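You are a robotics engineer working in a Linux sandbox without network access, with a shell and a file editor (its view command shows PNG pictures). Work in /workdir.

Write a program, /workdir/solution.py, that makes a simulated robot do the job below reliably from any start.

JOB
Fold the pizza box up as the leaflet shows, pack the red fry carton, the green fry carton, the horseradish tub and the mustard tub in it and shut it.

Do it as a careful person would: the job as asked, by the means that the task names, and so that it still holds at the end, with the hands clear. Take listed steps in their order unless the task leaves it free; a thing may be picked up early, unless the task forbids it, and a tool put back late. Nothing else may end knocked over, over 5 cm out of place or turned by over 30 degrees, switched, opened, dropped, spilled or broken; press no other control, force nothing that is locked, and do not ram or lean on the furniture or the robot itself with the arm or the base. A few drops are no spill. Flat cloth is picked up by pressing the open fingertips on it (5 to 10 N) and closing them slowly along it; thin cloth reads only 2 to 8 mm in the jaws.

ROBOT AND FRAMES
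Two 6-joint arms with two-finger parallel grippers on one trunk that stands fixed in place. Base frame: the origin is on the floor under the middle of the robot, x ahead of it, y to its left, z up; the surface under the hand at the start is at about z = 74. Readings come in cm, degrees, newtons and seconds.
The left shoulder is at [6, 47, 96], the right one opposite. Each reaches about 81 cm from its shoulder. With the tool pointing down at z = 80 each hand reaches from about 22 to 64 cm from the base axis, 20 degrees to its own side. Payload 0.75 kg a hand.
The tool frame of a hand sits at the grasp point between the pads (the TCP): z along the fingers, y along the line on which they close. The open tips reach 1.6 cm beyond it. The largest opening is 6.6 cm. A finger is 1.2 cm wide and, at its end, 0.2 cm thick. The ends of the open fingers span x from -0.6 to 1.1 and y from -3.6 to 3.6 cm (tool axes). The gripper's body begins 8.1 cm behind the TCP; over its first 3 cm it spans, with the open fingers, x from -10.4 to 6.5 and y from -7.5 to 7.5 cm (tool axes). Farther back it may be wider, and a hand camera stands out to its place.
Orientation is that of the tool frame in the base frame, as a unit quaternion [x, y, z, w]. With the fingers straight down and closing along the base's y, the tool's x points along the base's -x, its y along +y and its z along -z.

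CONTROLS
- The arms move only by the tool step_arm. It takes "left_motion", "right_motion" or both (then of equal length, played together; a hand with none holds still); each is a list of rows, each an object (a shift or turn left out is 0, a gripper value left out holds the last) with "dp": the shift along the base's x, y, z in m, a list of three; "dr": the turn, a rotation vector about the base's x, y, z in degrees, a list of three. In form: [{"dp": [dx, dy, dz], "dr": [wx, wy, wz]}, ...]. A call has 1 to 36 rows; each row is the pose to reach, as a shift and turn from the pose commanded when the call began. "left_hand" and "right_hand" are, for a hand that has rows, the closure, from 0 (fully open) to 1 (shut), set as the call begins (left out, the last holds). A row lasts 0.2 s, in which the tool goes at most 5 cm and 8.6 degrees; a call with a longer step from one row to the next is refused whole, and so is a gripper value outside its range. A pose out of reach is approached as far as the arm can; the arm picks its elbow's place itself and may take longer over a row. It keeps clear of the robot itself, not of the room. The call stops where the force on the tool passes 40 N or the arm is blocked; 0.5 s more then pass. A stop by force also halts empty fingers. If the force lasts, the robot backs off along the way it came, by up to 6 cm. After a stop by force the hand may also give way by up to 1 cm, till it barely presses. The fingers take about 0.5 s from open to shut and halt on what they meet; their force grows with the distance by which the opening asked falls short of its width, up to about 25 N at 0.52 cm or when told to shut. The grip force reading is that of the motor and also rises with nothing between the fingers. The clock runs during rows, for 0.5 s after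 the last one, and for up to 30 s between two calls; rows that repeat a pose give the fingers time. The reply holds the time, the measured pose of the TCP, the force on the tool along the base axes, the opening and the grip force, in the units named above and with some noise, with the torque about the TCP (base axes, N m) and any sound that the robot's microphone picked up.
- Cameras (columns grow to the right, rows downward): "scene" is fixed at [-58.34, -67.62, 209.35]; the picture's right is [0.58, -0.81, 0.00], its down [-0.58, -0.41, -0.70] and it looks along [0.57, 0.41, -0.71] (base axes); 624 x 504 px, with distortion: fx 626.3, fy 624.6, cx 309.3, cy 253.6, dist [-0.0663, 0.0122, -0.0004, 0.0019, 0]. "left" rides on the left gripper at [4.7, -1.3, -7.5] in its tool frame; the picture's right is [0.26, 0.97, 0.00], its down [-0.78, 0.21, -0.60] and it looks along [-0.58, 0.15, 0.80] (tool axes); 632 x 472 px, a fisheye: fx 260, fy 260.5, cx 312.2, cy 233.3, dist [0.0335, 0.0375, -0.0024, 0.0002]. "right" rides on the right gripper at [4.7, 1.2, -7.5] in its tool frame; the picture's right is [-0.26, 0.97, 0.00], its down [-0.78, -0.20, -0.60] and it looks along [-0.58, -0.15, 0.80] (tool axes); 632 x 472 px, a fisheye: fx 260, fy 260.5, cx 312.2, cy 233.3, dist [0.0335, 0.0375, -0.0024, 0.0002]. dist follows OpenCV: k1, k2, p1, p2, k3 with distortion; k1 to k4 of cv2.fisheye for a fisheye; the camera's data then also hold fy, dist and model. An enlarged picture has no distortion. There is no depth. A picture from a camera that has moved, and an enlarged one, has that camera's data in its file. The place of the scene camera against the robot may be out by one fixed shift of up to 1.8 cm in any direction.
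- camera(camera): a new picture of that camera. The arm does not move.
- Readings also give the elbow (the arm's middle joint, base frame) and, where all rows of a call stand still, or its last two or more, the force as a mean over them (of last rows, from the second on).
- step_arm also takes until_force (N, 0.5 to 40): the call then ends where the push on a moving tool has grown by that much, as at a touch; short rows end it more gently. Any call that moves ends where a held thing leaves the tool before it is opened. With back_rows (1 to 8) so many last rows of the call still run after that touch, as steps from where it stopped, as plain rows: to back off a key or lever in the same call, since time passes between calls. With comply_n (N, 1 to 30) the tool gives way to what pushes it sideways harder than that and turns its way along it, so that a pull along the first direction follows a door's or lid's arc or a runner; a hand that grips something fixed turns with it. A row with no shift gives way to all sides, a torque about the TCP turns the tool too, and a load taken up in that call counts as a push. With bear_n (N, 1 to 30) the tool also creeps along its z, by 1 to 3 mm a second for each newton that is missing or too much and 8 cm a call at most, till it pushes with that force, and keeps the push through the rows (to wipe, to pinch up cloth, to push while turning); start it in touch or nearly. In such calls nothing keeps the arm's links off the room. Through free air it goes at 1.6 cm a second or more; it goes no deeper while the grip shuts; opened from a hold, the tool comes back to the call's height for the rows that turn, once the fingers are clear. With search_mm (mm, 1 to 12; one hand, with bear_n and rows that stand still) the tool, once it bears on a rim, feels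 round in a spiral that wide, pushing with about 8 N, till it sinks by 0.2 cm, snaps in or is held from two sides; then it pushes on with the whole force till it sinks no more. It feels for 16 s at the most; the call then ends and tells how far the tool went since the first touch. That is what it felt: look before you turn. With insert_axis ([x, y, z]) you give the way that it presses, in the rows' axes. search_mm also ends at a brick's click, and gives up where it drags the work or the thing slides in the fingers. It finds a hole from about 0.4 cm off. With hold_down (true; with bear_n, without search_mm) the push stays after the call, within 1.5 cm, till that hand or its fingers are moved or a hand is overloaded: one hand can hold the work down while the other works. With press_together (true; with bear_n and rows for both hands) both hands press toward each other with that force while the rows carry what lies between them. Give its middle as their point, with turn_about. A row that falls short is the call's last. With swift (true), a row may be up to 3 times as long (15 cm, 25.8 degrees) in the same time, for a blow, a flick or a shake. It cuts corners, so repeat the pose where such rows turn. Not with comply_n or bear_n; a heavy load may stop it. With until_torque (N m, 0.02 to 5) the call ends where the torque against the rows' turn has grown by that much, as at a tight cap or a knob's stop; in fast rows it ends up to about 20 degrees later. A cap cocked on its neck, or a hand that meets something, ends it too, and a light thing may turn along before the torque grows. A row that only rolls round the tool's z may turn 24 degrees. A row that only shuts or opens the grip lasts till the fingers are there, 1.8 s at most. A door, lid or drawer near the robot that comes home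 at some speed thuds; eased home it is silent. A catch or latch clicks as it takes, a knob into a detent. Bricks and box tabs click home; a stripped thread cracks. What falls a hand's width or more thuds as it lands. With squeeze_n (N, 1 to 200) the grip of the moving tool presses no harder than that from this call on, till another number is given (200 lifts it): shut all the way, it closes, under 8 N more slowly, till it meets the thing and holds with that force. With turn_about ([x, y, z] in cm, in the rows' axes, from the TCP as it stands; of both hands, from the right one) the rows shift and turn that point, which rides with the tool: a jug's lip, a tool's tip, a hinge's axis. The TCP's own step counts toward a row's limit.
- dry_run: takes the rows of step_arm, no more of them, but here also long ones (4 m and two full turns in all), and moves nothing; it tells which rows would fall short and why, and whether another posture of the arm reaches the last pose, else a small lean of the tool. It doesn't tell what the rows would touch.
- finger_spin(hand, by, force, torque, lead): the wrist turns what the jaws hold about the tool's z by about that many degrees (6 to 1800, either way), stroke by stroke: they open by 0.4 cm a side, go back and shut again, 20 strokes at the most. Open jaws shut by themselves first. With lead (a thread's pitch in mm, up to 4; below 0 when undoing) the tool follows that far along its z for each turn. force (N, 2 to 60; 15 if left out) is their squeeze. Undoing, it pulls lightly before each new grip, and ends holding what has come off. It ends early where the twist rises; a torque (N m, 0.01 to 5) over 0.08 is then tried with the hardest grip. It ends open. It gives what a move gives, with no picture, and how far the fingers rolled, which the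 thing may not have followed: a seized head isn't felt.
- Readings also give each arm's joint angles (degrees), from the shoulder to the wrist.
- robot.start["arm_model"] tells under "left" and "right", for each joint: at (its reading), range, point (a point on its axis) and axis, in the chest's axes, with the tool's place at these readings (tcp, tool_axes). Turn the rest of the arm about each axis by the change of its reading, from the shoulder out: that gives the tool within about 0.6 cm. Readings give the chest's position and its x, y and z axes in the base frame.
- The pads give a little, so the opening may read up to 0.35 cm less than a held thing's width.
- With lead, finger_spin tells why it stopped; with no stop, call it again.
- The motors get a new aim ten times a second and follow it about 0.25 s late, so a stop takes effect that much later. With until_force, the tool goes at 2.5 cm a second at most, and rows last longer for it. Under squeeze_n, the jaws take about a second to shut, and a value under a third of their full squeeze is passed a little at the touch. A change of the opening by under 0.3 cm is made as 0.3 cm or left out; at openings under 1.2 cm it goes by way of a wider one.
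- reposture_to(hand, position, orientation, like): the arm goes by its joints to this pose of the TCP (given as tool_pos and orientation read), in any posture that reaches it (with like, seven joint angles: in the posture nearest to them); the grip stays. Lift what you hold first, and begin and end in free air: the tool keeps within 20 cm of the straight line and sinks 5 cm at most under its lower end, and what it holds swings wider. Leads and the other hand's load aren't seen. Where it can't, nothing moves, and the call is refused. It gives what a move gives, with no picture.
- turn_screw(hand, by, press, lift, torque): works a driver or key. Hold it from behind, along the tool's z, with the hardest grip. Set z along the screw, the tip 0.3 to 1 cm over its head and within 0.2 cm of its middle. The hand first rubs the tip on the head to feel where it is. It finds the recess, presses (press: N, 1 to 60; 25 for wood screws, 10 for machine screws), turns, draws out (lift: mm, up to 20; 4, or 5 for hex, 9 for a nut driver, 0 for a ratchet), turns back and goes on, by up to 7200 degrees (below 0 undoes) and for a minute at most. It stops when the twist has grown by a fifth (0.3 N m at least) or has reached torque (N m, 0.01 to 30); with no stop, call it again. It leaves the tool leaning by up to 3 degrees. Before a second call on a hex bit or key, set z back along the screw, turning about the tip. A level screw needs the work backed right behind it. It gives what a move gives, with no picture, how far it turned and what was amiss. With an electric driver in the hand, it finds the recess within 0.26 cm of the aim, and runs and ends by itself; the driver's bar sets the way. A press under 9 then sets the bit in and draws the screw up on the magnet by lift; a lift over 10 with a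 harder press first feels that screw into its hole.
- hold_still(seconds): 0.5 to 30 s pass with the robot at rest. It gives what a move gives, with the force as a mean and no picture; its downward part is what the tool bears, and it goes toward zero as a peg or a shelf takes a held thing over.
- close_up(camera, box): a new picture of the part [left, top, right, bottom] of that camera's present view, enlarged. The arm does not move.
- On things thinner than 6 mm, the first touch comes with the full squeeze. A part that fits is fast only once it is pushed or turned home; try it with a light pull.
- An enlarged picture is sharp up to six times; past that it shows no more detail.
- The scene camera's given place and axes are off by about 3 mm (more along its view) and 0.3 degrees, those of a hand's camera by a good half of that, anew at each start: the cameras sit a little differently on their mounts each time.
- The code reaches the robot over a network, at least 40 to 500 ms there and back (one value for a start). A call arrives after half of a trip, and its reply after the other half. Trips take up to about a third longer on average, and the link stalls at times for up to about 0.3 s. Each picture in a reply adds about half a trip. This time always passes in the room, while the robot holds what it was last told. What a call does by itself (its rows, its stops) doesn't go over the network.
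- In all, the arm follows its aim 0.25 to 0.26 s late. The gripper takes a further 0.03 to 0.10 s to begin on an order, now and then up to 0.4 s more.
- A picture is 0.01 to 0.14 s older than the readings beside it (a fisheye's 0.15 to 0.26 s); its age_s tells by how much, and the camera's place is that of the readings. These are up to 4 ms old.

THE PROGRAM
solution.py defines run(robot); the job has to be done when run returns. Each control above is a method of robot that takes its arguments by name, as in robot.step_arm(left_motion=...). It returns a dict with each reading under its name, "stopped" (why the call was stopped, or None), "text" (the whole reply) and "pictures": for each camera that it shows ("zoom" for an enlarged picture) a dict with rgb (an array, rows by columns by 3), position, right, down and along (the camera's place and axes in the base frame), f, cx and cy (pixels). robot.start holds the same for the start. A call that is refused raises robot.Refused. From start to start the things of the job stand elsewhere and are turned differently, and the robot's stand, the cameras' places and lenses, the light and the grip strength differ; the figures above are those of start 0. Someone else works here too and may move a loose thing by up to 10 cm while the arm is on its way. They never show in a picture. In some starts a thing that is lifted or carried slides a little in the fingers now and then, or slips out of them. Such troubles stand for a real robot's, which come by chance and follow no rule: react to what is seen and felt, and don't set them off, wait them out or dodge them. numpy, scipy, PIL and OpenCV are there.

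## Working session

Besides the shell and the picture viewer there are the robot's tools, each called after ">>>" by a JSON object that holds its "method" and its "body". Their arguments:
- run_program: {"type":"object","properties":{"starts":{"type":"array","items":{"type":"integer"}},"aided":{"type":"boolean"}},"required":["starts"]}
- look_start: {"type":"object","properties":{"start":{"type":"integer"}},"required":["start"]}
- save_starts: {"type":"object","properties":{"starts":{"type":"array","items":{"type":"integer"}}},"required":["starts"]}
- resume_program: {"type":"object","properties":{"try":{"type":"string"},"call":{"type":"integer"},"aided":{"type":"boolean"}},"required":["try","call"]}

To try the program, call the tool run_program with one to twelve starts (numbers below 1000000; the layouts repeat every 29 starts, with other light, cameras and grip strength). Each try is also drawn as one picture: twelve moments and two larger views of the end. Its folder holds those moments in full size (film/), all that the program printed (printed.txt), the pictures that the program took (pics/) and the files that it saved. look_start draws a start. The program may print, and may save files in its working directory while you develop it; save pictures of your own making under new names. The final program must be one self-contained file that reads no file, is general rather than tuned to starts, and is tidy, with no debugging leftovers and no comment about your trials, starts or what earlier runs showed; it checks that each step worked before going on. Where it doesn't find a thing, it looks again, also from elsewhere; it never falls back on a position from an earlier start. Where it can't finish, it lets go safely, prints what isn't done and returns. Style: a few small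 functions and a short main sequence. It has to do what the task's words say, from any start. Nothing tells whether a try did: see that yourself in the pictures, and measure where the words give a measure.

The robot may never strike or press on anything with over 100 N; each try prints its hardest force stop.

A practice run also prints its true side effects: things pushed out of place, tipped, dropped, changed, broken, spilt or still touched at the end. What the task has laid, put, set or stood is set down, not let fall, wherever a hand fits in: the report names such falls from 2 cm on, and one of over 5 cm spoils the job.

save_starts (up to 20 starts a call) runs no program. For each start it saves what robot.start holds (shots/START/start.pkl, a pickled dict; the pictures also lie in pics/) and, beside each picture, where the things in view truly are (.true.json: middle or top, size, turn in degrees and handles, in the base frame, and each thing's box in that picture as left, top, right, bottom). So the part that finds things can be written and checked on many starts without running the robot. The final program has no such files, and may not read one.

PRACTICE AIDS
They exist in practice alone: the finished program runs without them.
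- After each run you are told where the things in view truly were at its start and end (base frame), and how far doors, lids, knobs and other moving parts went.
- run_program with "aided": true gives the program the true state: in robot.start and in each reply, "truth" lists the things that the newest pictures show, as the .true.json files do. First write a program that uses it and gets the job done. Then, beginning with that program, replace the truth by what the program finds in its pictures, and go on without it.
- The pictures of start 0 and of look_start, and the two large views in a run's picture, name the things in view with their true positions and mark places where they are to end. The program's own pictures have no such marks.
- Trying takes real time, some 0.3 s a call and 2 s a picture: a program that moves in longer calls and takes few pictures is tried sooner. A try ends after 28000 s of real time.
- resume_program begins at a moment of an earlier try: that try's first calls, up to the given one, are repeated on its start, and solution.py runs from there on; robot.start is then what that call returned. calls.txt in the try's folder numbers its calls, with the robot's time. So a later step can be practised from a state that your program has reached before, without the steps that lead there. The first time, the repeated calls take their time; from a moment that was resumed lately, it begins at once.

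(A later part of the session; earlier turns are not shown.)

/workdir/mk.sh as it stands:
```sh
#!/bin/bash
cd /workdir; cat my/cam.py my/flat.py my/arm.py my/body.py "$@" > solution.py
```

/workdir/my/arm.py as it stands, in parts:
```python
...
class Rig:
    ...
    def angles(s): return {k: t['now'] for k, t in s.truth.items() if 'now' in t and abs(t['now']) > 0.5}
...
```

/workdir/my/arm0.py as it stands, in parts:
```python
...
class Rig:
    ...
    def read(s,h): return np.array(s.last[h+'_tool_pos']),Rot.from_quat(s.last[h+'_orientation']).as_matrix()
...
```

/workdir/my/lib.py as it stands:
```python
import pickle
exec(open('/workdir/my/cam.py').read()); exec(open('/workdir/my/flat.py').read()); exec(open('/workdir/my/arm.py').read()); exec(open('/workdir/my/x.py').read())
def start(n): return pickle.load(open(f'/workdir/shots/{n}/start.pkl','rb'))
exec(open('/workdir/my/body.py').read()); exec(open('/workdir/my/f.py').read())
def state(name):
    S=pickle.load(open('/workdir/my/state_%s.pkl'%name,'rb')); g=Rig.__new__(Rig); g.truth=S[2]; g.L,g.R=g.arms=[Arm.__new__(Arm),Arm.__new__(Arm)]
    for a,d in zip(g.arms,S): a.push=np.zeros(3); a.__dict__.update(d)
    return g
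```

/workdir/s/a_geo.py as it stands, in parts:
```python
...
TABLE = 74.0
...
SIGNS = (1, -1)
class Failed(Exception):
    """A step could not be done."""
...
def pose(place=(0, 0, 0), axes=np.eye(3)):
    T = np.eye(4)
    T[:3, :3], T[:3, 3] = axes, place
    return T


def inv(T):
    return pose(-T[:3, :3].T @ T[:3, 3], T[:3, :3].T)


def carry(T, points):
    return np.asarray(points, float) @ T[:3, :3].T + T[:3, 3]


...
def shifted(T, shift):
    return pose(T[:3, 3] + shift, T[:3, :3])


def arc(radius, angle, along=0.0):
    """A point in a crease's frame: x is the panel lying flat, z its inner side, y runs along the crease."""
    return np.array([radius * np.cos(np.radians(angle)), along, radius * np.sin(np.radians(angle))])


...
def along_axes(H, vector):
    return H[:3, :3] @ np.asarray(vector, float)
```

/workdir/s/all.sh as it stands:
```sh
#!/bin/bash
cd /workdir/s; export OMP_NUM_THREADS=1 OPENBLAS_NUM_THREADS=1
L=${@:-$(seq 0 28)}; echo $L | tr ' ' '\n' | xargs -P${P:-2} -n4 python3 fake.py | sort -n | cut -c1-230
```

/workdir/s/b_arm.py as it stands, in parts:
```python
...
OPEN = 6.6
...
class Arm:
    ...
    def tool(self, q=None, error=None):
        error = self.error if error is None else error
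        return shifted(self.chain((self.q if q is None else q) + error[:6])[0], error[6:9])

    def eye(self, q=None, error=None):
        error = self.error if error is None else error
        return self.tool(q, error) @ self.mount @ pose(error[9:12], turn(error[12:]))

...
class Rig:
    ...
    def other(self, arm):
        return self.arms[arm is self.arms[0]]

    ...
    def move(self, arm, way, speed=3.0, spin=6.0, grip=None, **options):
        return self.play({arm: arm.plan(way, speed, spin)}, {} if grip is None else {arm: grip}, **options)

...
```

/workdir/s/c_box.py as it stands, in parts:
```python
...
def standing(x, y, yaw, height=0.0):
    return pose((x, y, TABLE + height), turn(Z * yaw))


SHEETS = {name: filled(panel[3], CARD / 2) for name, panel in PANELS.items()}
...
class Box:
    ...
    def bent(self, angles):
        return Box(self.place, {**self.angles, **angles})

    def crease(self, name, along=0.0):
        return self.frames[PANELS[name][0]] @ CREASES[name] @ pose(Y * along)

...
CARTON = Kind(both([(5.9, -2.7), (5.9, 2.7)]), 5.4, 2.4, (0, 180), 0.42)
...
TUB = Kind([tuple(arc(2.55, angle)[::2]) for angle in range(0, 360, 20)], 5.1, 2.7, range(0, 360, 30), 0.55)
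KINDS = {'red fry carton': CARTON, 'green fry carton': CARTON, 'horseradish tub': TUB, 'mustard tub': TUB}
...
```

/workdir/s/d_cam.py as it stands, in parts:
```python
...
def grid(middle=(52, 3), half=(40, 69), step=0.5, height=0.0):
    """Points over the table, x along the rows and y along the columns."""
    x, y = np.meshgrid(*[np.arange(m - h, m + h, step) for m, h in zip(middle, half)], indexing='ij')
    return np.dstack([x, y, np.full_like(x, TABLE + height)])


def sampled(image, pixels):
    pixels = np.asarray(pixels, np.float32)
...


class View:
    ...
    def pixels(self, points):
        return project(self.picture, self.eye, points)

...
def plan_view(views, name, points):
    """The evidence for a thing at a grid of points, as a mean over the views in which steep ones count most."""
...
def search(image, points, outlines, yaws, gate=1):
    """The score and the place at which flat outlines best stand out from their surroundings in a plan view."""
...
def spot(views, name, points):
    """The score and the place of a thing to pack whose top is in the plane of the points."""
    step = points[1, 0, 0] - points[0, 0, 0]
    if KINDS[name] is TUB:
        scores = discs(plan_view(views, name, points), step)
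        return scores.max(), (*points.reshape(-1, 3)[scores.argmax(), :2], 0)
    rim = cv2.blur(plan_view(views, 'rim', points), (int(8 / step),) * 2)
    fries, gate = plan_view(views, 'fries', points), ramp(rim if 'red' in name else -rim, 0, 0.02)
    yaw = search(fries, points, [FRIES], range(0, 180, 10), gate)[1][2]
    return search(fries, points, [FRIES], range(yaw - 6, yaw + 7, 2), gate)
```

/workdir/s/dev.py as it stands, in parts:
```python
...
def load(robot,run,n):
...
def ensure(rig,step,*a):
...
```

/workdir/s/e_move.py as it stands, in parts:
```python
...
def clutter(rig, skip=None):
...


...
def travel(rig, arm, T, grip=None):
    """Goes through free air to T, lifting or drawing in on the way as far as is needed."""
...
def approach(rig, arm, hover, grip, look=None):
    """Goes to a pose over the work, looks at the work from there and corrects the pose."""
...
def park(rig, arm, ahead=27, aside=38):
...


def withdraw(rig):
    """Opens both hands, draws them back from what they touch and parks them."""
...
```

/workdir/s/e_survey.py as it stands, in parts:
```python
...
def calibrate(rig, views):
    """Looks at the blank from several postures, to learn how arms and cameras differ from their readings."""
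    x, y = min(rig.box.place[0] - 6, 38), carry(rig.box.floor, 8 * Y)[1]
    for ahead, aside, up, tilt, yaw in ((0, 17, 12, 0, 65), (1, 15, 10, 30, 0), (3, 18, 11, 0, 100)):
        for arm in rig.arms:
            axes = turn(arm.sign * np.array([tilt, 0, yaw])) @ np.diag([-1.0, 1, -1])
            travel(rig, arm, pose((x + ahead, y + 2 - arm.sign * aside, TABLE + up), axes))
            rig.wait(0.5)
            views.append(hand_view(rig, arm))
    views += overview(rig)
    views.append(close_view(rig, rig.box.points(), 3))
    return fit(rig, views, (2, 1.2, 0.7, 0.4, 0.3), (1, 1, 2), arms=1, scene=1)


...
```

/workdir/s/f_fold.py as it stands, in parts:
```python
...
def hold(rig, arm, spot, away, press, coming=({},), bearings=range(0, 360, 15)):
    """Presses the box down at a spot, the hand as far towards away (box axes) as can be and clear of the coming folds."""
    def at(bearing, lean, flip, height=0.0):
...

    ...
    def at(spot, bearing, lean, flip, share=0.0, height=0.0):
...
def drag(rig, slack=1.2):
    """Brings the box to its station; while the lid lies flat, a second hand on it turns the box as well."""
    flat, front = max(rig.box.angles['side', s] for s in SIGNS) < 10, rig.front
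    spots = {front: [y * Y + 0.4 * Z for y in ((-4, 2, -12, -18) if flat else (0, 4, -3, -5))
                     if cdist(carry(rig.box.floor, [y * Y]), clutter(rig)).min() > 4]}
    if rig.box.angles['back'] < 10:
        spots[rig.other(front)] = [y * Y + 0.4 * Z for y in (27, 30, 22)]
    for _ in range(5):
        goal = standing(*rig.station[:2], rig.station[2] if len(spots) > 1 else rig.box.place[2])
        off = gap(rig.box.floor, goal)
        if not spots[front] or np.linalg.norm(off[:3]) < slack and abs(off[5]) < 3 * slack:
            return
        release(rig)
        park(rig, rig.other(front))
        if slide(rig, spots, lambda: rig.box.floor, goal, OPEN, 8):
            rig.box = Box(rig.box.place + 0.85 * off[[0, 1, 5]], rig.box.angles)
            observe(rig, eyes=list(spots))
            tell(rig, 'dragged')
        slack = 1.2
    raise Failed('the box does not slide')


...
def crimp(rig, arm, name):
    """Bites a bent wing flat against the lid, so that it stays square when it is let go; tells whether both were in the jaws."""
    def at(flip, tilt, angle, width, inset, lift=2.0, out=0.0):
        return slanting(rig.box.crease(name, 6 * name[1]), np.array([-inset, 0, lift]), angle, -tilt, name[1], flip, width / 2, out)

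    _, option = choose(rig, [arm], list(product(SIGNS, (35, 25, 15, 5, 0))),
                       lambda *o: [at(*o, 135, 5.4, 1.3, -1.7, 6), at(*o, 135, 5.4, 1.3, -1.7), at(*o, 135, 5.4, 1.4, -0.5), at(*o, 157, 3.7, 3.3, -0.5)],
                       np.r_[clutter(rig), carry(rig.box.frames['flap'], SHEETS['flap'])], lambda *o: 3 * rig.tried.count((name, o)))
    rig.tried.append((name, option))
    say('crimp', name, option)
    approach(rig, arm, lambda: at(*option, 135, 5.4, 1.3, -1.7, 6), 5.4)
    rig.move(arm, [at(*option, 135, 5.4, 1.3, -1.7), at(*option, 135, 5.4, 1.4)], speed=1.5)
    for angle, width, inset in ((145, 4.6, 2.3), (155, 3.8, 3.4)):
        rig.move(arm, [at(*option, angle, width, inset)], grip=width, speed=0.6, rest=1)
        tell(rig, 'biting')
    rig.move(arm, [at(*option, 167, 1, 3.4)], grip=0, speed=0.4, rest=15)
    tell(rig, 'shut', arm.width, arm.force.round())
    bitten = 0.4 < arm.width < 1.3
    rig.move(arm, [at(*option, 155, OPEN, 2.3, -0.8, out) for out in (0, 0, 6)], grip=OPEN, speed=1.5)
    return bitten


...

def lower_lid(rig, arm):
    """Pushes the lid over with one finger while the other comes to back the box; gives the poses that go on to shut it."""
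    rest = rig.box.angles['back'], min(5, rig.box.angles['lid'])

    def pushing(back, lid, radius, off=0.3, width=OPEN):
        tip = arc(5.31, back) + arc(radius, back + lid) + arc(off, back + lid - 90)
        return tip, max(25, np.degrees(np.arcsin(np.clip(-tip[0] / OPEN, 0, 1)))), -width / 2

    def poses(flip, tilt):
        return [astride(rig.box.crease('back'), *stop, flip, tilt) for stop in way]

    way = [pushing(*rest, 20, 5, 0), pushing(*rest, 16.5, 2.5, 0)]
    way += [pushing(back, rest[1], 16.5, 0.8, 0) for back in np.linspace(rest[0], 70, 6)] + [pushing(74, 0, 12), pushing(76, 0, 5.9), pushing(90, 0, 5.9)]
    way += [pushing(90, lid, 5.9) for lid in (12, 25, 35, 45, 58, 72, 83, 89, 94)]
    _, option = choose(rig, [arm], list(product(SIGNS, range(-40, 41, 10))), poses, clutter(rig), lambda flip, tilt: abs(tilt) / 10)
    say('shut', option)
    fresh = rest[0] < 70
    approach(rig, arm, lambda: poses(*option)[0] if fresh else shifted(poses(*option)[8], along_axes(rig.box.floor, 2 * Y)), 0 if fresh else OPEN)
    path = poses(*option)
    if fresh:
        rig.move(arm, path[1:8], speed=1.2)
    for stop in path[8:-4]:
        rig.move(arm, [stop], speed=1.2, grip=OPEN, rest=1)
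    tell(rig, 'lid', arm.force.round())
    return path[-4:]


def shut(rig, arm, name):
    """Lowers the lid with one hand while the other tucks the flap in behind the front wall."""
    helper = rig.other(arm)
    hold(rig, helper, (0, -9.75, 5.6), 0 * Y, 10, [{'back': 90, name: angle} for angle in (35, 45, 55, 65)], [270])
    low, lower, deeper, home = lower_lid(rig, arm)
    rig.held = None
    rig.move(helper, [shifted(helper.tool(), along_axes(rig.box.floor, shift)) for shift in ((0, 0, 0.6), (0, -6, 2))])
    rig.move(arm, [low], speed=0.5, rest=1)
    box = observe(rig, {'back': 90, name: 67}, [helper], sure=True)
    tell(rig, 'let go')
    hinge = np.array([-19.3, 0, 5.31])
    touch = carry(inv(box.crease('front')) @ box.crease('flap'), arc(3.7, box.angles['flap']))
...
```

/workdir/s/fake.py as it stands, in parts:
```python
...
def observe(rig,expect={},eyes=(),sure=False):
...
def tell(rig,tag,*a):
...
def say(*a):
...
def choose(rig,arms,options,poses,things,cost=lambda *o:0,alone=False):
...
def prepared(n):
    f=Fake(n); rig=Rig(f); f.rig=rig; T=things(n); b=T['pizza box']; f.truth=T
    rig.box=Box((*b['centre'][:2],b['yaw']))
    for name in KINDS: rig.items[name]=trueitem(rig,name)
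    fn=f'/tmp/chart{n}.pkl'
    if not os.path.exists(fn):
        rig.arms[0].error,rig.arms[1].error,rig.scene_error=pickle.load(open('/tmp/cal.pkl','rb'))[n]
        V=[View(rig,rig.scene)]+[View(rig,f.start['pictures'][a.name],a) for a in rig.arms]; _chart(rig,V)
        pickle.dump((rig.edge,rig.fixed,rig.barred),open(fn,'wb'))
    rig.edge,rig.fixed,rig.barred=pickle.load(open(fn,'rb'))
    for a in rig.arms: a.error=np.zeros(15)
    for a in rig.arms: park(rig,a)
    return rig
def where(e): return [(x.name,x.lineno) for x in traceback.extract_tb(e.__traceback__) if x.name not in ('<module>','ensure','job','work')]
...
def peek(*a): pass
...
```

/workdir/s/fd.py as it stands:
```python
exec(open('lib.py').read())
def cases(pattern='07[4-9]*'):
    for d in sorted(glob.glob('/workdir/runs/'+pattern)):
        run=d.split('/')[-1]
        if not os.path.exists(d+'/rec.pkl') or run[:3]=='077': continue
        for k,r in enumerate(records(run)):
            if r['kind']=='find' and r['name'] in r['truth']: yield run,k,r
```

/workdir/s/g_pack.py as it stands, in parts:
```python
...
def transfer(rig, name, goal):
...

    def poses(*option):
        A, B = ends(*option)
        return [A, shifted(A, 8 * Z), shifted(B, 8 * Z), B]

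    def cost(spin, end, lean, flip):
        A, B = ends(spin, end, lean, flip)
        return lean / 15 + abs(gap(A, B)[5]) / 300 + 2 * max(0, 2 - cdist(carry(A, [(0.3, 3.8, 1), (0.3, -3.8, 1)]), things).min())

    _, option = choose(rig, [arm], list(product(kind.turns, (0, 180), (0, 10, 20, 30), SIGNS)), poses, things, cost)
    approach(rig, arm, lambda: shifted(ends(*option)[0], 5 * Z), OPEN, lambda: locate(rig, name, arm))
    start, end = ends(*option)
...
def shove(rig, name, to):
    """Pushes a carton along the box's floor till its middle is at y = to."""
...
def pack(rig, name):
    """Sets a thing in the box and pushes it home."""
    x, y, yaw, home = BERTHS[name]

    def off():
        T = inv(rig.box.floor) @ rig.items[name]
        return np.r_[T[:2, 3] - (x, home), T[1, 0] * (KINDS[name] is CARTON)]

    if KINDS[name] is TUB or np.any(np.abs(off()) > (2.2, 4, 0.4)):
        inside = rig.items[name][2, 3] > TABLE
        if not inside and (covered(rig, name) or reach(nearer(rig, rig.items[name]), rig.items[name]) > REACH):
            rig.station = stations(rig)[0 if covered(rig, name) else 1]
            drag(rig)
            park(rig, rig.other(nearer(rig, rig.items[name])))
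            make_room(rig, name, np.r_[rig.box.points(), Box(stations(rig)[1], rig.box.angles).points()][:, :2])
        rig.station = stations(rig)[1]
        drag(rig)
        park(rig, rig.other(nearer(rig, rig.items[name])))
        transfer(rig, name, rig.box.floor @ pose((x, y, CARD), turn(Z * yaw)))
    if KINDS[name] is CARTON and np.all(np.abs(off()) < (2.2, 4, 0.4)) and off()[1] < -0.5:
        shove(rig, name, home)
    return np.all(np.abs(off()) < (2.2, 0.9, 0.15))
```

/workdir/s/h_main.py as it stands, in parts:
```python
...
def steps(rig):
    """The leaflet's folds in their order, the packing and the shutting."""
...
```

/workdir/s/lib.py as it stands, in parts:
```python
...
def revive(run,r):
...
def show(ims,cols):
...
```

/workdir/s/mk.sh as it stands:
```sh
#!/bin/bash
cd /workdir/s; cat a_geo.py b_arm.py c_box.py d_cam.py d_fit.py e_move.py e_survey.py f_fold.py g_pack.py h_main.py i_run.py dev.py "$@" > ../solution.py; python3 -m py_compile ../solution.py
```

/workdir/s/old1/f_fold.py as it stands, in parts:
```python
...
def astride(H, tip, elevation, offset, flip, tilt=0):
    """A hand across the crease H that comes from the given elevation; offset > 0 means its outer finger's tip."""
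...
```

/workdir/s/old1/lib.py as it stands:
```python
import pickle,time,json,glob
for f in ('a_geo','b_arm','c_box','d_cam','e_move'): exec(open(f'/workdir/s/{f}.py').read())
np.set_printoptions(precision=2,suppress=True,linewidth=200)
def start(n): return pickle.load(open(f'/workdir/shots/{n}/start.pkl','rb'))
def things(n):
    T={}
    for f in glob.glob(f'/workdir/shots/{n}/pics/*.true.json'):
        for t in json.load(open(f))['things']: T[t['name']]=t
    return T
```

```bash
cd /workdir/s; python3 - <<'E'
s=open('f_fold.py').read()
a=s.index('def lower_lid('); b=s.index('def shut(')
s=s[:a]+'''def lid_way(back, lid):
    """Fingertip, elevation, its offset and the grip for the stops that take the lid from the given angles down onto the box.
    A fresh lid crease is stiff and carries the back wall up with it; once it has been bent, the wall is raised by itself."""
    def on_lid(back, lid, radius, off=0.3, width=OPEN):
        tip = arc(5.31, back) + arc(radius, back + lid) + arc(off, back + lid - 90)
        return tip, max(25, np.degrees(np.arcsin(np.clip(-tip[0] / OPEN, 0, 1)))), -width / 2, width

    if lid < 15:
        way = [on_lid(back, lid, 20, 5, 0), on_lid(back, lid, 16.5, 2.5, 0)]
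        way += [on_lid(angle, lid, radius, 0.8, 0) for angle, radius in np.linspace((back, 16.5), (70, 13), 5)]
        way += [on_lid(70, 0, 8, 0.8, 0), on_lid(76, 0, 10), on_lid(76, 0, 5.9)] + [on_lid(90, angle, 5.9) for angle in (0, 12, 25, 35)]
    else:
        way = [(np.array([x, 0, z]), 45, 0, 0) for x, z in ((13, 3), (9, 0.6), (4.3, 0.6))]
        way += [(arc(4.4, angle) + arc(0.4, angle - 90), 45, 0, 0) for angle in range(30, 91, 20)]
        way += [(arc(4.4, 89), 37, width / 2, width) for width in (1.5, 3.2, 4.9)]
    return way + [on_lid(90, angle, 5.9) for angle in (45, 58, 72, 83, 89, 94)]


def lower_lid(rig, arm):
    """Pushes the lid over with one finger while the other comes to back the box; gives the poses that go on to shut it."""
    way = lid_way(rig.box.angles['back'], rig.box.angles['lid'])

    def poses(flip, tilt):
        return [astride(rig.box.crease('back'), *stop[:3], flip, tilt) for stop in way]

    _, option = choose(rig, [arm], list(product(SIGNS, range(-40, 41, 10))), poses, clutter(rig), lambda flip, tilt: abs(tilt) / 10)
    say('shut', option)
    approach(rig, arm, lambda: poses(*option)[0], 0)
    path = poses(*option)
    for T, stop in zip(path[1:-4], way[1:]):
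        if not rig.move(arm, [T], speed=1.2, grip=stop[3], rest=1):
            raise Failed('the lid does not come over')
        tell(rig, 'lid', arm.force.round(), rig.other(arm).force.round())
    return path[-4:]


'''+s[b:]
s=s.replace("(0, -9.75, 5.6), 0 * Y","(0, -9.55, 5.6), 0 * Y")
s=s.replace("""    _, option = choose(rig, [arm], list(product(SIGNS, (35, 25, 15, 5, 0))),
                       lambda *o: [at(*o, 135, 5.4, 1.3, -1.7, 6), at(*o, 135, 5.4, 1.3, -1.7), at(*o, 135, 5.4, 1.4, -0.5), at(*o, 157, 3.7, 3.3, -0.5)],
                       np.r_[clutter(rig), carry(rig.box.frames['flap'], SHEETS['flap'])], lambda *o: 3 * rig.tried.count((name, o)))
""","""    def poses(*option):
        return [at(*option, *stop) for stop in ((135, 5.4, 1.3, -1.7, 6), (135, 5.4, 1.3, -1.7), (135, 5.4, 1.4, -0.5), (157, 3.7, 3.3, -0.5))]

    def cost(flip, tilt):
        camera_under_flap = flip == name[1] == arm.sign and tilt > 15
        return 3 * (camera_under_flap + rig.tried.count((name, (flip, tilt))))

    _, option = choose(rig, [arm], list(product(SIGNS, (35, 25, 15, 5, 0))), poses,
                       np.r_[clutter(rig), carry(rig.box.frames['flap'], SHEETS['flap'])], cost)
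""")
s=s.replace("bitten = 0.4 < arm.width","bitten = 0.35 < arm.width")
s=s.replace("""    for _ in range(5):
        goal = standing""","""    for slack in (slack, 1.2, 1.5, 1.8, 1.8, 1.8, 1.8):
        goal = standing""").replace("""            tell(rig, 'dragged')
        slack = 1.2
""","""            tell(rig, 'dragged')
""")
open('f_fold.py','w').write(s)

s=open('e_survey.py').read()
s=s.replace("""            travel(rig, arm, pose((x + ahead, y + 2 - arm.sign * aside, TABLE + up), axes))
""","""            across = np.clip(y + 2 - arm.sign * aside - arm.shoulder[1], -43, 43)
            travel(rig, arm, pose((x + ahead, arm.shoulder[1] + across, TABLE + up), axes))
""")
open('e_survey.py','w').write(s)

s=open('g_pack.py').read()
s=s.replace("""    if KINDS[name] is CARTON and np.all(np.abs(off()) < (2.2, 4, 0.4)) and off()[1] < -0.5:
        shove(rig, name, home)
    return np.all(np.abs(off()) < (2.2, 0.9, 0.15))
""","""    if KINDS[name] is TUB:
        return np.all(np.abs(off()) < (2.2, 1.2, 1))
    if np.all(np.abs(off()) < (2.2, 4, 0.4)) and (off()[1] < -0.5 or abs(off()[2]) > 0.15):
        shove(rig, name, home)
    return np.all(np.abs(off()) < (2.2, 4, 0.15)) and off()[1] > -0.9
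""")
open('g_pack.py','w').write(s)
s=open('fake.py').read()
s=s.replace("    for a in rig.arms: park(rig,a)\n    return rig","""    global hand_view,overview,close_view,fit
    hand_view=close_view=fit=lambda *a,**k:None; overview=lambda rig:[]
    calibrate(rig,[])
    for a in rig.arms: park(rig,a)
    return rig""")
open('fake.py','w').write(s)
E
cat > t7.py <<'E'
import sys; sys.argv=['x']; __name__='m'
exec(open('/workdir/s/fake.py').read())
for n in range(29):
    try: prepared(n)
    except Failed as e: print(n,e)
print('checked')
E
python3 t7.py; ./all.sh 11 22 26 20; sed -n '/^def pack/,/^$/p' g_pack.py; cat x1.py x2.py
```

```text
checked
11 edge 22.5 ok 683s 232 calls ['red4', 'gre12'] cpu 36
20 edge 28.5 ok 697s 237 calls ['red7', 'gre7', 'gre12'] cpu 35
22 edge 22.5 ok 714s 246 calls ['red13', 'gre1', 'gre30', 'mus6'] cpu 40
26 edge 27.5 ok 708s 240 calls ['red17', 'hor8', 'gre4'] cpu 31
def pack(rig, name):
    """Sets a thing in the box and pushes it home."""
    x, y, yaw, home = BERTHS[name]

def main(robot):
    rig=load(robot.r,'076_start1',595); step=steps(rig)[-1]
    say(step[0](rig,*step[1:])); tell(rig,'end'); withdraw(rig); peek(rig,rig.front)
def observe(rig,*a,**k):
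    if getattr(rig,'fresh',0):
        snap(rig,(0,0,6),17); rig.note(rig.robot.hold_still(seconds=0.5))
    return truebox(rig)
def main(robot):
    rig=pick(robot,'fb'); L,R=rig.arms; rig.fresh=0
    lift_off(rig,L,8); hold_front(rig,L,observe(rig)); tell(rig,'held'); rig.fresh=1
    shut(rig,R)
    for k in range(3): rig.note(rig.robot.hold_still(seconds=10)); observe(rig); tell(rig,'end',truebox(rig).angles['lid'])
```

```bash
cd /workdir/s; cat > x1.py <<'E'
def main(robot):
    rig=load(robot.r,'076_start1',595); step=steps(rig)[-1]; arm=step[1]; helper=rig.other(arm)
    hold(rig, helper, (0, -9.55, 5.6), 0 * Y, 10, [{'back': 90, 'lid': angle} for angle in (35, 45, 55, 65)], [270])
    path=lower_lid(rig,arm); rig.held=None
    rig.move(helper, [shifted(helper.tool(), along_axes(rig.box.floor, shift)) for shift in ((0, 0, 0.6), (0, -8, 2))])
    rig.move(arm,path[:3],speed=0.5,rest=25); tell(rig,'untucked')
    rig.move(arm, [shifted(path[2], along_axes(rig.box.floor, shift)) for shift in ((0, 0.3, 0.5), (0, 8, 16))])
    park(rig, arm); rig.box = rig.box.bent({'flap': 86})
    box = observe(rig, {'back': 88, 'lid': 93}, [helper]); tell(rig,'failed',box.angles['back'],box.angles['lid']); peek(rig,helper)
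    ensure(rig,*step); withdraw(rig); peek(rig,rig.front)
E
./mk.sh x1.py
```

```text
(no output)
```

>>> {"method": "resume_program", "body": {"try": "076_start1", "call": 595, "aided": true}}

```text
start 1: the program ran to its end; ended at 1502 s after 195 calls; force stops 0; side effects: none; picture: runs/079_start1/film.png
truly, at the start (base frame, cm): pizza box middle [48.9, 13.9, 74.1], turned 177.0 degrees; red fry carton middle [39.0, -29.2, 75.2], turned 73.0 degrees; pizza box inside top [48.9, 13.7, 74.3], turned 177.0 degrees; green fry carton middle [58.0, -34.5, 75.2], turned -54.0 degrees; horseradish tub middle [42.1, 42.7, 75.3], turned 2.0 degrees; mustard tub middle [65.9, 35.0, 75.3], turned 125.0 degrees; pizza box right lid wing middle [36.8, -10.0, 74.1], turned to 0.0 degrees (shut 90.0, open 0.0); pizza box right back ear middle [36.5, 2.2, 74.1], turned to 0.0 degrees (shut 90.0, open 0.0); pizza box lid middle [47.6, -10.2, 74.1], turned to 0.0 degrees (shut 90.0, open 0.0); pizza box right front ear middle [37.7, 26.7, 74.1], turned to -0.0 degrees (shut 90.0, open 0.0); pizza box right side middle [37.1, 14.5, 74.1], turned to 0.0 degrees (shut 90.0, open 0.0); pizza box back wall middle [48.2, 1.5, 74.1], turned to -0.0 degrees (shut 90.0, open 0.0); pizza box lid flap middle [47.0, -21.6, 74.1], turned to 0.0 degrees (shut 90.0, open 0.0); pizza box front wall middle [49.5, 26.2, 74.1], turned to -0.0 degrees (shut 90.0, open 0.0); pizza box wall top middle [49.7, 29.1, 74.1], turned to -0.0 degrees (shut 90.0, open 0.0); pizza box inner wall middle [49.8, 32.1, 74.1], turned to -0.0 degrees (shut 90.0, open 0.0)
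truly, at the end (base frame, cm): pizza box middle [43.7, -2.1, 74.1], turned 173.0 degrees; red fry carton middle [42.1, -8.0, 75.5], turned -98.0 degrees; green fry carton middle [44.0, -2.6, 75.5], turned -98.0 degrees; mustard tub middle [41.0, 3.5, 75.6], turned 87.0 degrees; pizza box right lid wing middle [34.2, -9.7, 86.9], turned to 96.8 degrees (shut 90.0, open 0.0); pizza box lid middle [42.3, -12.8, 87.1], turned to 54.5 degrees (shut 90.0, open 0.0); breaded fry middle [42.3, 56.7, 75.3], turned -93.0 degrees; blue peg tin middle [47.0, -51.0, 75.5], turned -90.0 degrees; pizza box lid flap middle [42.7, -9.8, 98.0], turned to 9.0 degrees (shut 90.0, open 0.0); pizza box right back ear middle [36.3, -10.6, 76.8], turned to 89.4 degrees (shut 90.0, open 0.0); pizza box back wall middle [42.2, -13.4, 76.2], turned to 49.6 degrees (shut 90.0, open 0.0); breaded fry middle [42.3, 61.9, 75.3], turned -89.0 degrees; pizza box left lid wing middle [51.0, -11.8, 86.9], turned to 96.4 degrees (shut 90.0, open 0.0); clothes peg middle [46.0, -60.5, 74.5], turned -90.0 degrees; breaded fry middle [42.3, 67.1, 75.3], turned -92.0 degrees; pizza box wall top middle [44.9, 7.2, 79.5], turned to 82.3 degrees (shut 90.0, open 0.0)
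truly, parts that move: pizza box right lid wing turns from 90 (shut) to 0 (open) degrees: 0 at the start, 0 to 98.4 on the way, 96.8 at the end; pizza box right back ear turns from 90 (shut) to 0 (open) degrees: 0 at the start, 0 to 93.7 on the way, 89.4 at the end; pizza box lid turns from 90 (shut) to 0 (open) degrees: 0 at the start, -1.9 to 90.2 on the way, 54.5 at the end; pizza box right front ear turns from 90 (shut) to 0 (open) degrees: -0 at the start, -0 to -0 on the way, -0 at the end; pizza box right side turns from 90 (shut) to 0 (open) degrees: 0 at the start, 0 to 89.8 on the way, 89.7 at the end; pizza box back wall turns from 90 (shut) to 0 (open) degrees: -0 at the start, -0 to 90.6 on the way, 49.6 at the end; pizza box lid flap turns from 90 (shut) to 0 (open) degrees: 0 at the start, 0 to 107.3 on the way, 9 at the end; pizza box front wall turns from 90 (shut) to 0 (open) degrees: -0 at the start, -0 to 90.6 on the way, 89.5 at the end
```

```bash
cd /workdir/runs; cut -c1-140 079_start1/res.txt | sed 's/| [0-9.]* \([-0-9.]*\) 74.1 [-0-9.]*/| \1/' | head -75
```

```text
hold (270, 35, -1)
  seen off 599 [ 0.45 -0.12 -0.58] 0.93
shut (-1, 0)
  seen off 607 [ 0.46 -0.16 -0.55] 0.94
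[610 1171s] lid [ 5. -1. -6.] [-3.  2. 14.] | 4.4  front=90 top=81 inner=98 back=32 lid=-2 flap=64 S+=90 W+=98 FE+=90 BE+=9
[611 1173s] lid [ 6. -1. -6.] [-3.  0. 14.] | 4.4 
[612 1174s] lid [ 1.  0. -6.] [-3.  2. 15.] | 4.4  back=40
[613 1176s] lid [-2. -2. -5.] [-3.  1. 14.] | 4.4  back=48 lid=0
[614 1177s] lid [-1. -1. -6.] [-3.  1. 13.] | 4.4  back=56
[615 1179s] lid [-4. -2. -2.] [-3.  2. 14.] | 4.4  back=65 lid=2
[616 1181s] lid [-4. -3.  2.] [-3.  1. 15.] | 4.4 
[617 1182s] lid [-4. -2.  3.] [-1.  2. 14.] | 4.4  back=74
[618 1184s] lid [-5. -4.  4.] [-4.  2. 14.] | 4.4 
[619 1185s] lid [-5. -5.  4.] [-2.  2. 15.] | 4.4  back=87
[620 1187s] lid [-5. -6.  3.] [-3.  2. 14.] | 4.4  back=90 lid=8
[621 1188s] lid [-6. -8.  5.] [-2.  1. 13.] | 4.4  lid=18
[622 1189s] lid [-0. -4. -4.] [-3.  1. 15.] | 4.4  lid=28
[623 1190s] lid [-1. -2. -3.] [-3.  2. 14.] | 4.4  lid=40
[624 1192s] lid [ 0. -3. -3.] [-2.  2. 14.] | 4.4  lid=54
[626 1201s] untucked | 4.5  lid=84 flap=54
  seen off 631 [ 0.41 -0.13  0.09] 0.85 flap 86/54
[631 1208s] failed 50.52905857869707 51.86519074838568 | 4.5  back=52 lid=50 BE+=90 BE-=89
[634 1214s] peek 6 [ 2. -2. -2.] | 4.5 
-- 634 shut lid
hold (270, 35, -1)
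shut (-1, 0)
  seen off 646 [ 0.4  -0.15  0.11] 0.83
[649 1237s] lid [-6. -3.  4.] [ 1. -0. 12.] | 4.5 
[650 1238s] lid [-6. -4.  4.] [ 0.  0. 12.] | 4.5 
[651 1240s] lid [ 1.  1. -6.] [ 2.  0. 12.] | 4.5 
[652 1241s] lid [-1. -2. -6.] [ 0.  1. 12.] | 4.5 
[653 1242s] lid [-2. -3. -6.] [ 2. -0. 12.] | 4.5  back=66
[654 1244s] lid [-7. -6.  3.] [ 0.  1. 11.] | 4.5  back=84
[655 1245s] lid [ 1. -4.  4.] [-1.  2. 12.] | 4.5  back=90 lid=53 BE-=91
[656 1246s] lid [-0. -3. -4.] [-2.  3. 13.] | 4.6  back=88 lid=58
[657 1248s] lid [-1. -2. -6.] [-3.  2. 13.] | 4.6  back=85
[658 1249s] lid [-0. -3. -6.] [-2.  3. 12.] | 4.6 
[659 1250s] lid [-0. -2. -6.] [-2.  3. 13.] | 4.6  back=89 lid=60
  seen off 664 [ 0.46 -0.12  0.02] 0.79 back 110/90 lid 47/69 flap 85/54
[664 1256s] let go | 4.6  back=90 lid=69
tuck (1, 0)
[669 1269s] tucking [-5.  6.  2.] | 4.7  lid=66 flap=106
[670 1271s] tucking [-6.  6.  7.] | 4.8  lid=72
[671 1273s] tucking [ 6. -4. -3.] | 5.2  flap=102
[673 1282s] tucking [ 4. -1. -6.] | 5.2  back=88 lid=89 flap=23
  seen off 678 [ 0.46 -0.16 -0.27] 0.79 flap 86/35
[678 1290s] NOT DONE shut lid | 5.2  back=52 lid=56 flap=35 BE-=88
hold (270, 35, -1)
  seen off 682 [ 0.47 -0.16 -0.34] 0.80 flap 86/35
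shut (-1, 0)
[693 1319s] lid [-5. -3.  4.] [-2.  1. 12.] | 5.1 
[694 1321s] lid [-7. -5.  4.] [-2.  3. 12.] | 5.1 
[695 1322s] lid [ 1.  1. -6.] [-2.  2. 12.] | 5.1 
[696 1323s] lid [-2. -2. -5.] [-2.  1. 12.] | 5.1 
[697 1325s] lid [-2. -1. -4.] [-1.  1. 13.] | 5.1  back=65
[698 1326s] lid [-6. -6.  3.] [-3.  2. 12.] | 5.1  back=86
[699 1327s] lid [ 1. -1.  4.] [-2.  1. 12.] | 5.2  back=89 lid=59 BE+=92 BE-=92
[700 1328s] lid [-1. -3. -5.] [-2.  2. 13.] | 5.2  back=86 lid=62
[701 1330s] lid [-0. -3. -6.] [-2.  2. 13.] | 5.2  back=85
[702 1331s] lid [ 0. -3. -6.] [-2.  2. 13.] | 5.2  lid=59 BE+=90 BE-=90
[703 1332s] lid [-1. -2. -4.] [-2.  1. 12.] | 5.2  back=88 lid=61
  seen off 708 [ 0.48 -0.14 -0.28] 0.74 flap 85/36
[708 1338s] let go | 5.3  lid=70
tuck (1, 0)
[713 1350s] tucking [-6.  7.  2.] | 6.4  back=86 lid=65 flap=84
[714 1353s] tucking [-6.  5.  3.] | 6.4  lid=71 flap=88
[715 1355s] tucking [ 6. -1. -4.] | 6.5  back=89 lid=69 flap=78
[717 1364s] tucking [ 3. -1. -6.] | 6.3  lid=90 flap=14
  seen off 722 [ 0.38 -0.07 -0.47] 0.80 flap 85/25
[722 1371s] NOT DONE shut lid | 6.1  back=50 lid=55 flap=25
hold (270, 35, -1)
shut (-1, 0)
[736 1400s] lid [-5. -4.  4.] [-3.  1. 15.] | 6.1 
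[737 1402s] lid [-6. -4.  4.] [-2.  1. 16.] | 6.1 
[738 1403s] lid [-2. -1. -6.] [-3.  2. 14.] | 6.1 
```

```bash
cd /workdir/runs; grep -a "set down False" 078*/res.txt | cut -c1-100; grep -ah "^slipped" 078*/res.txt | awk '{v=$NF; if (v<0) v=-v; if (v>0.3) print}' | cut -c1-80; echo; grep -a "^   true" 078*/res.txt | python3 -c "
import sys,re
for l in sys.stdin:
    m=re.search(r'off \[([^\]]*)\]',l)
    if 'stale' in l: continue
    if not m or max(abs(float(v)) for v in m.group(1).split()[:2])>0.85: print(l.strip()[:130])
"; grep -ah "^\[.*\] over \|gripped" 078*/res.txt | awk '{print $3,$4}' | sort | uniq -c | sort -k3 -n | sed -n '1,3p;$p'; grep -a "TEXT" 078*/res.txt | cut -d: -f2- | sort | uniq -c
```

```text
slipped green fry carton 0.75 [0.75 0.   0.  ] 0.740581116735125
slipped horseradish tub 0.46 [-2.85  3.    0.  ] -2.8131580005444996
slipped green fry carton 0.49 [-0.6 -1.2  0. ] 0.6939509486068743
slipped mustard tub 0.65 [ 0.15 -0.45  0.  ] 0.4625966990986681
slipped green fry carton 0.57 [-1.05  0.15  0.  ] 1.060659805167181
slipped mustard tub 0.72 [-0.15 -0.3   0.  ] -0.3187413477144104
slipped green fry carton 0.49 [-0.3  -0.15  0.  ] 0.3082562011114793
slipped red fry carton 0.72 [0.45 0.15 0.  ] 0.4639031139998168
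slipped mustard tub 0.67 [-0.    0.45  0.  ] -0.44789323395409036

078_start11/res.txt:   true [52.9, 41.2, 75.3]  in box [ -7.44 -28.13   0.  ] off [-0.9  0.3  0. ]
078_start11/res.txt:   true [70.3, -29.5, 75.2]  in box [-29.5   36.56   0.  ] off [-1.2  0.3  1. ]
078_start11/res.txt:   true [66.3, -30.7, 75.2]  in box [-25.37  37.19   0.  ] off None
078_start11/res.txt:   true [52.9, 41.2, 75.3]  in box [-22.11 -35.87   0.  ] off [-0.9  0.7  0. ]
078_start14/res.txt:   true [36.9, -31.4, 75.2]  in box [ 0.31 34.71  0.  ] off [-0.9 -0.1 -1. ]
078_start20/res.txt:   true [36.5, -1.8, 75.5]  in box [0.01 5.83 0.3 ] off [ 0.55 -1.37  1.  ]
078_start21/res.txt:   true [35.9, 5.3, 75.5]  in box [-0.49 -0.96  0.3 ] off [-0.93 -0.28 -1.  ]
078_start22/res.txt:   true [65.6, 38.3, 75.3]  in box [19.33 39.5   0.  ] off None
078_start22/res.txt:   true [37.1, 3.8, 75.5]  in box [0.14 6.18 0.3 ] off None
078_start22/res.txt:   true [37.1, 3.8, 75.5]  in box [0.14 6.18 0.3 ] off None
078_start22/res.txt:   true [37.1, 3.8, 75.5]  in box [0.14 6.18 0.3 ] off None
078_start22/res.txt:   true [36.7, -3.3, 75.5]  in box [ 0.73 -0.91  0.3 ] off [-1.52  0.    0.  ]
078_start22/res.txt:   true [37.2, -1.5, 75.5]  in box [0.98 0.95 0.3 ] off None
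078_start22/res.txt:   true [37.2, -1.5, 75.5]  in box [0.98 0.95 0.3 ] off None
078_start22/res.txt:   true [37.2, -1.5, 75.5]  in box [0.98 0.95 0.3 ] off None
078_start25/res.txt:   true [36.4, -27.7, 75.2]  in box [10.38 48.41  0.  ] off [-0.9  0.2  4. ]
078_start25/res.txt:   true [59.5, -25.7, 75.2]  in box [-12.58  45.2    0.  ] off [-1.   0.2  0. ]
078_start25/res.txt:   true [36.4, -27.7, 75.2]  in box [10.38 48.41  0.  ] off [-1.1  0.   0. ]
078_start25/res.txt:   true [30.2, -34.5, 75.2]  in box [16.22 55.52  0.  ] off [-1.1  0.2  0. ]
078_start25/res.txt:   true [30.2, -34.5, 75.2]  in box [ 9.69 38.22  0.  ] off [-0.9  0.   0. ]
078_start25/res.txt:   true [37.5, 1.0, 75.5]  in box [-0.07  3.31  0.3 ] off [-0.86  0.05  1.  ]
078_start25/res.txt:   true [37.5, 51.4, 75.3]  in box [ -3.59 -47.06   0.  ] off [-0.9  0.1  0. ]
078_start25/res.txt:   true [33.5, 8.7, 75.6]  in box [ 3.38 -4.75  0.3 ] off [-0.89  0.03  0.  ]
078_start28/res.txt:   true [63.9, -30.1, 75.2]  in box [-14.2   46.31   0.  ] off [-0.9  1.1 -1. ]
078_start28/res.txt:   true [36.5, -1.9, 75.5]  in box [-0.22  5.54  0.3 ] off [ 0.56 -1.39  0.  ]
      1 gripped 4.56
      1 over 4.56
      1 gripped 4.58
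      1 over 5.28
     11 TEXT heard: click, click
```

```bash
cd /workdir/runs; sed -n '/^-- .* pack red/,/^-- .* pack hors/p' 078_start22/res.txt | grep -v "seen off" | cut -c1-130; cd ../s; cat > t8.py <<'E'
exec(open('fd.py').read())
ims=[]
for run,k,r in cases('078_start2[028]'):
    if 'carton' not in r['name'] or len(r['views'])!=1: continue
    t=r['truth'][r['name']]['centre']
    if t[2]<75.4: continue
    rig,V=revive(run,r); P=grid(*r['area'],height=2.4); sc,p=spot(V,r['name'],P); e=np.hypot(p[0]-t[0],p[1]-t[1])
    print(run,k,r['name'][:3],'%.2f %.2f'%(sc,e))
    if sc<.5 or e>1.2:
        im=sampled(V[0].picture['rgb'][...,::-1].copy(),V[0].pixels(P)); ims+=[cv2.resize(im,(250,250)),plan_view(V,'fries',P),plan_view(V,'rim',P)]
show(ims,6)
E
python3 t8.py
```

```text
-- 409 pack red fry carton
slide right (array([0. , 0. , 0.4]), 150, 0, -1)
[422 771s] dragged | 36.1 -2.3 74.1 -8.0  back=33
find red fry carton 0.78 [ 49.2 -35.2   2. ]
   true [49.5, -35.3, 75.2]  in box [ 17.86 -30.81   0.  ] off [-0.3  0.1 -1. ] 
transfer red fry carton (180, 180, 0, -1) [40.01 -8.21 84.05]
[429 786s] gripped 5.13 | 36.1 -2.3 74.1 -8.0  lid=-2
[430 792s] over 5.1 | 36.1 -2.3 74.1 -8.0 
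slipped red fry carton 0.67 [0.3 0.  0. ] 0.29670642250420043
find red fry carton 0.71 [ 36.59   1.21 174.  ]
   true [36.7, 1.5, 75.5]  in box [0.07 3.85 0.3 ] off [-0.11 -0.29  1.  ] 
[441 804s] set down True | 36.1 -2.3 74.1 -8.0 
shove (10, -1)
find red fry carton 0.29 [ 32.54   5.83 108.  ]
   true [37.1, 3.8, 75.5]  in box [0.14 6.18 0.3 ] off None 
find red fry carton 0.47 [ 32.54   5.23 106.  ]
   true [37.1, 3.8, 75.5]  in box [0.14 6.18 0.3 ] off None 
find red fry carton 0.5 [ 37.    3.5 172. ]
   true [37.1, 3.8, 75.5]  in box [0.14 6.18 0.3 ] off None 
find red fry carton 0.59 [ 37.    3.5 172. ]
   true [37.1, 3.8, 75.5]  in box [0.14 6.18 0.3 ] off [-0.1 -0.3  0. ] 
[469 836s] shoved | 36.1 -2.3 74.1 -8.0  BE-=93
[469 836s] DONE pack red fry carton | 36.1 -2.3 74.1 -8.0 
-- 469 pack green fry carton
find green fry carton 0.77 [ 59.7 -32.2 100. ]
   true [59.7, -32.3, 75.2]  in box [ 27.55 -26.42   0.  ] off [0.  0.1 0. ] 
transfer green fry carton (0, 0, 0, -1) [ 41.7  -10.58  84.05]
[477 851s] gripped 5.03 | 36.1 -2.3 74.1 -8.0 
[478 857s] over 5.03 | 36.1 -2.3 74.1 -8.0 
slipped green fry carton 0.57 [-1.05  0.15  0.  ] 1.060659805167181
find green fry carton 0.49 [ 35.18  -3.3  172.  ]
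   true [36.7, -3.3, 75.5]  in box [ 0.73 -0.91  0.3 ] off [-1.52  0.    0.  ] 
[490 871s] set down True | 36.1 -2.3 74.1 -8.0 
shove (10, -1)
find green fry carton 0.19 [45.02 -3.41  2.  ]
   true [37.2, -1.5, 75.5]  in box [0.98 0.95 0.3 ] off None 
find green fry carton 0.15 [ 35.02  -2.41 166.  ]
   true [37.2, -1.5, 75.5]  in box [0.98 0.95 0.3 ] off None 
find green fry carton 0.47 [ 37.   -1.5 174. ]
   true [37.2, -1.5, 75.5]  in box [0.98 0.95 0.3 ] off None 
find green fry carton 0.59 [ 37.  -2. 176.]
   true [37.2, -1.5, 75.5]  in box [0.98 0.95 0.3 ] off [-0.2 -0.5  4. ] 
[517 901s] shoved | 36.1 -2.3 74.1 -8.0 
[517 901s] DONE pack green fry carton | 36.1 -2.3 74.1 -8.0 
-- 517 pack horseradish tub
078_start20 79 red 0.88 0.41
078_start20 82 red 0.69 1.47
078_start22 79 red 0.71 0.31
078_start22 82 red 0.29 4.99
078_start22 89 gre 0.49 1.52
078_start22 92 gre 0.19 8.05
078_start28 80 red 0.79 0.27
078_start28 83 red 0.69 1.50
078_start28 90 gre 0.60 0.27
078_start28 93 gre 0.63 0.10
```

View /workdir/my/a.png

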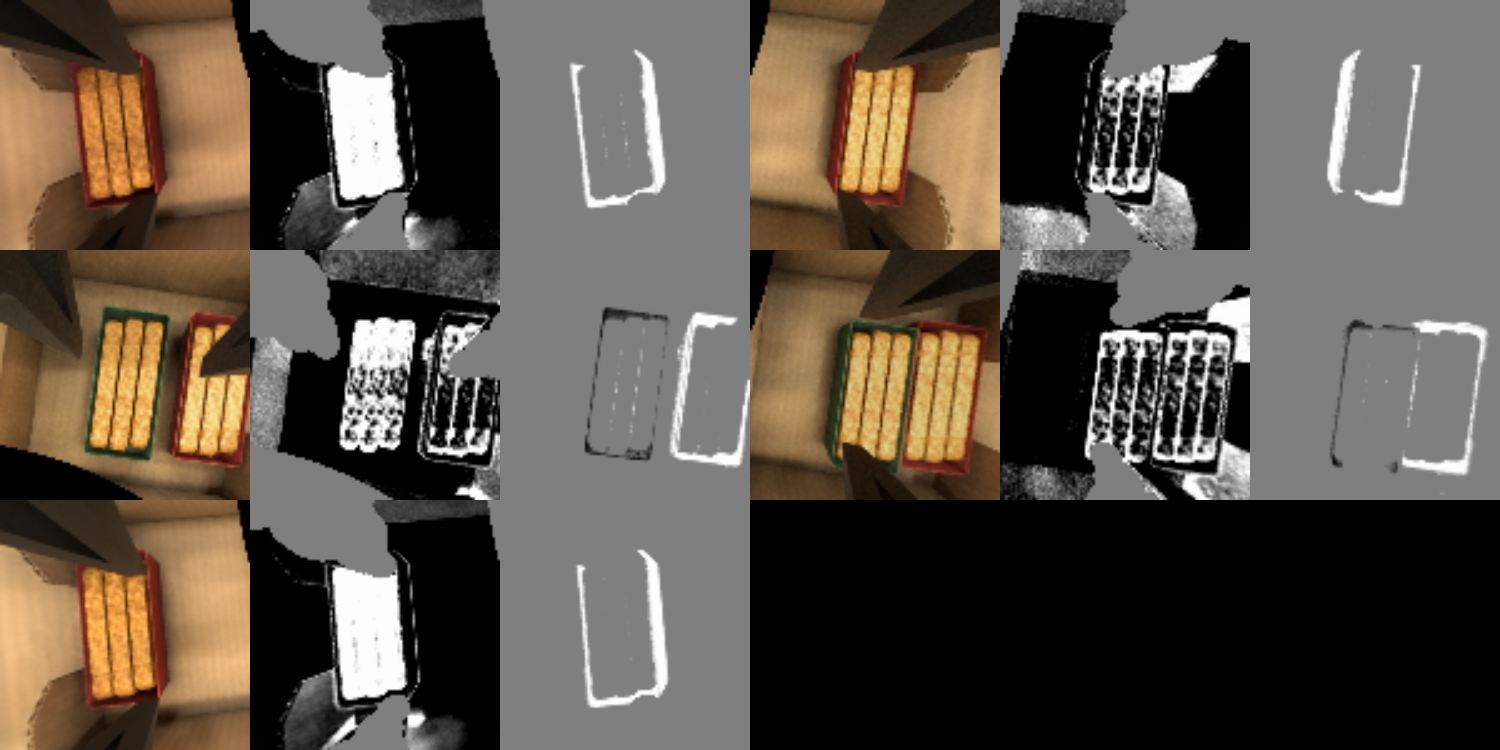

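```bash
cd /workdir/s; cat > t8.py <<'E'
exec(open('fd.py').read())
D=[]
for run,k,r in cases('07[68]*'):
    if 'carton' not in r['name'] or not r['fresh'] or len(r['views'])>6: continue
    t=r['truth'][r['name']]; rig,V=revive(run,r); P=grid(*r['area'],height=2.4)
    if np.linalg.norm(P[...,:2]-t['centre'][:2],axis=2).min()>1: continue
    W=[]
    for v in V:
        px=v.pixels(P); rays=v.eye[:3,3]-P; steep=(rays[...,2]/np.linalg.norm(rays,axis=2))**3
        W.append(np.array([sampled(a,px) for a in (v.warmth,v.redness,v.light,v.seen,v.picture['rgb'][...,0].astype(np.float32))]+[steep],np.float16))
    D.append((run,k,r['name'],t['centre'],t['yaw'],P.astype(np.float32),W,[v.arm is not None for v in V]))
pickle.dump(D,open('/tmp/cartons.pkl','wb')); print(len(D))
im=np.full((500,1000,3),255,np.uint8)
for run,k,name,c,yaw,P,W,hand in D:
    L=np.abs(carry(inv(standing(*c[:2],yaw)),P)[...,:2]); inside=(L<(3.5,1.3)).all(2); ring=(L>(7.2,4)).any(2)&(L<(9,6)).all(2)
    for w,h in zip(W,hand):
        w=w.astype(float)
        for m,col in ((ring,(160,90,0)),(inside,(0,140,255))):
            m=m&(w[3]>.9); q=w[:3,m].T[::max(1,m.sum()//25)]
            for a,b,l in q: cv2.circle(im,(int(100+a*150)+500*h,int(300-l*130)),1,col,-1)
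for o in (0,500):
    for a in (0,.5,1,1.5,2): cv2.line(im,(o+int(100+a*150),0),(o+int(100+a*150),500),(0,0,0))
for l in (-1,0,1): cv2.line(im,(0,300-l*130),(1000,300-l*130),(0,0,0))
cv2.imwrite('/workdir/my/a.png',im)
E
OMP_NUM_THREADS=1 python3 t8.py
```

```text
170
```

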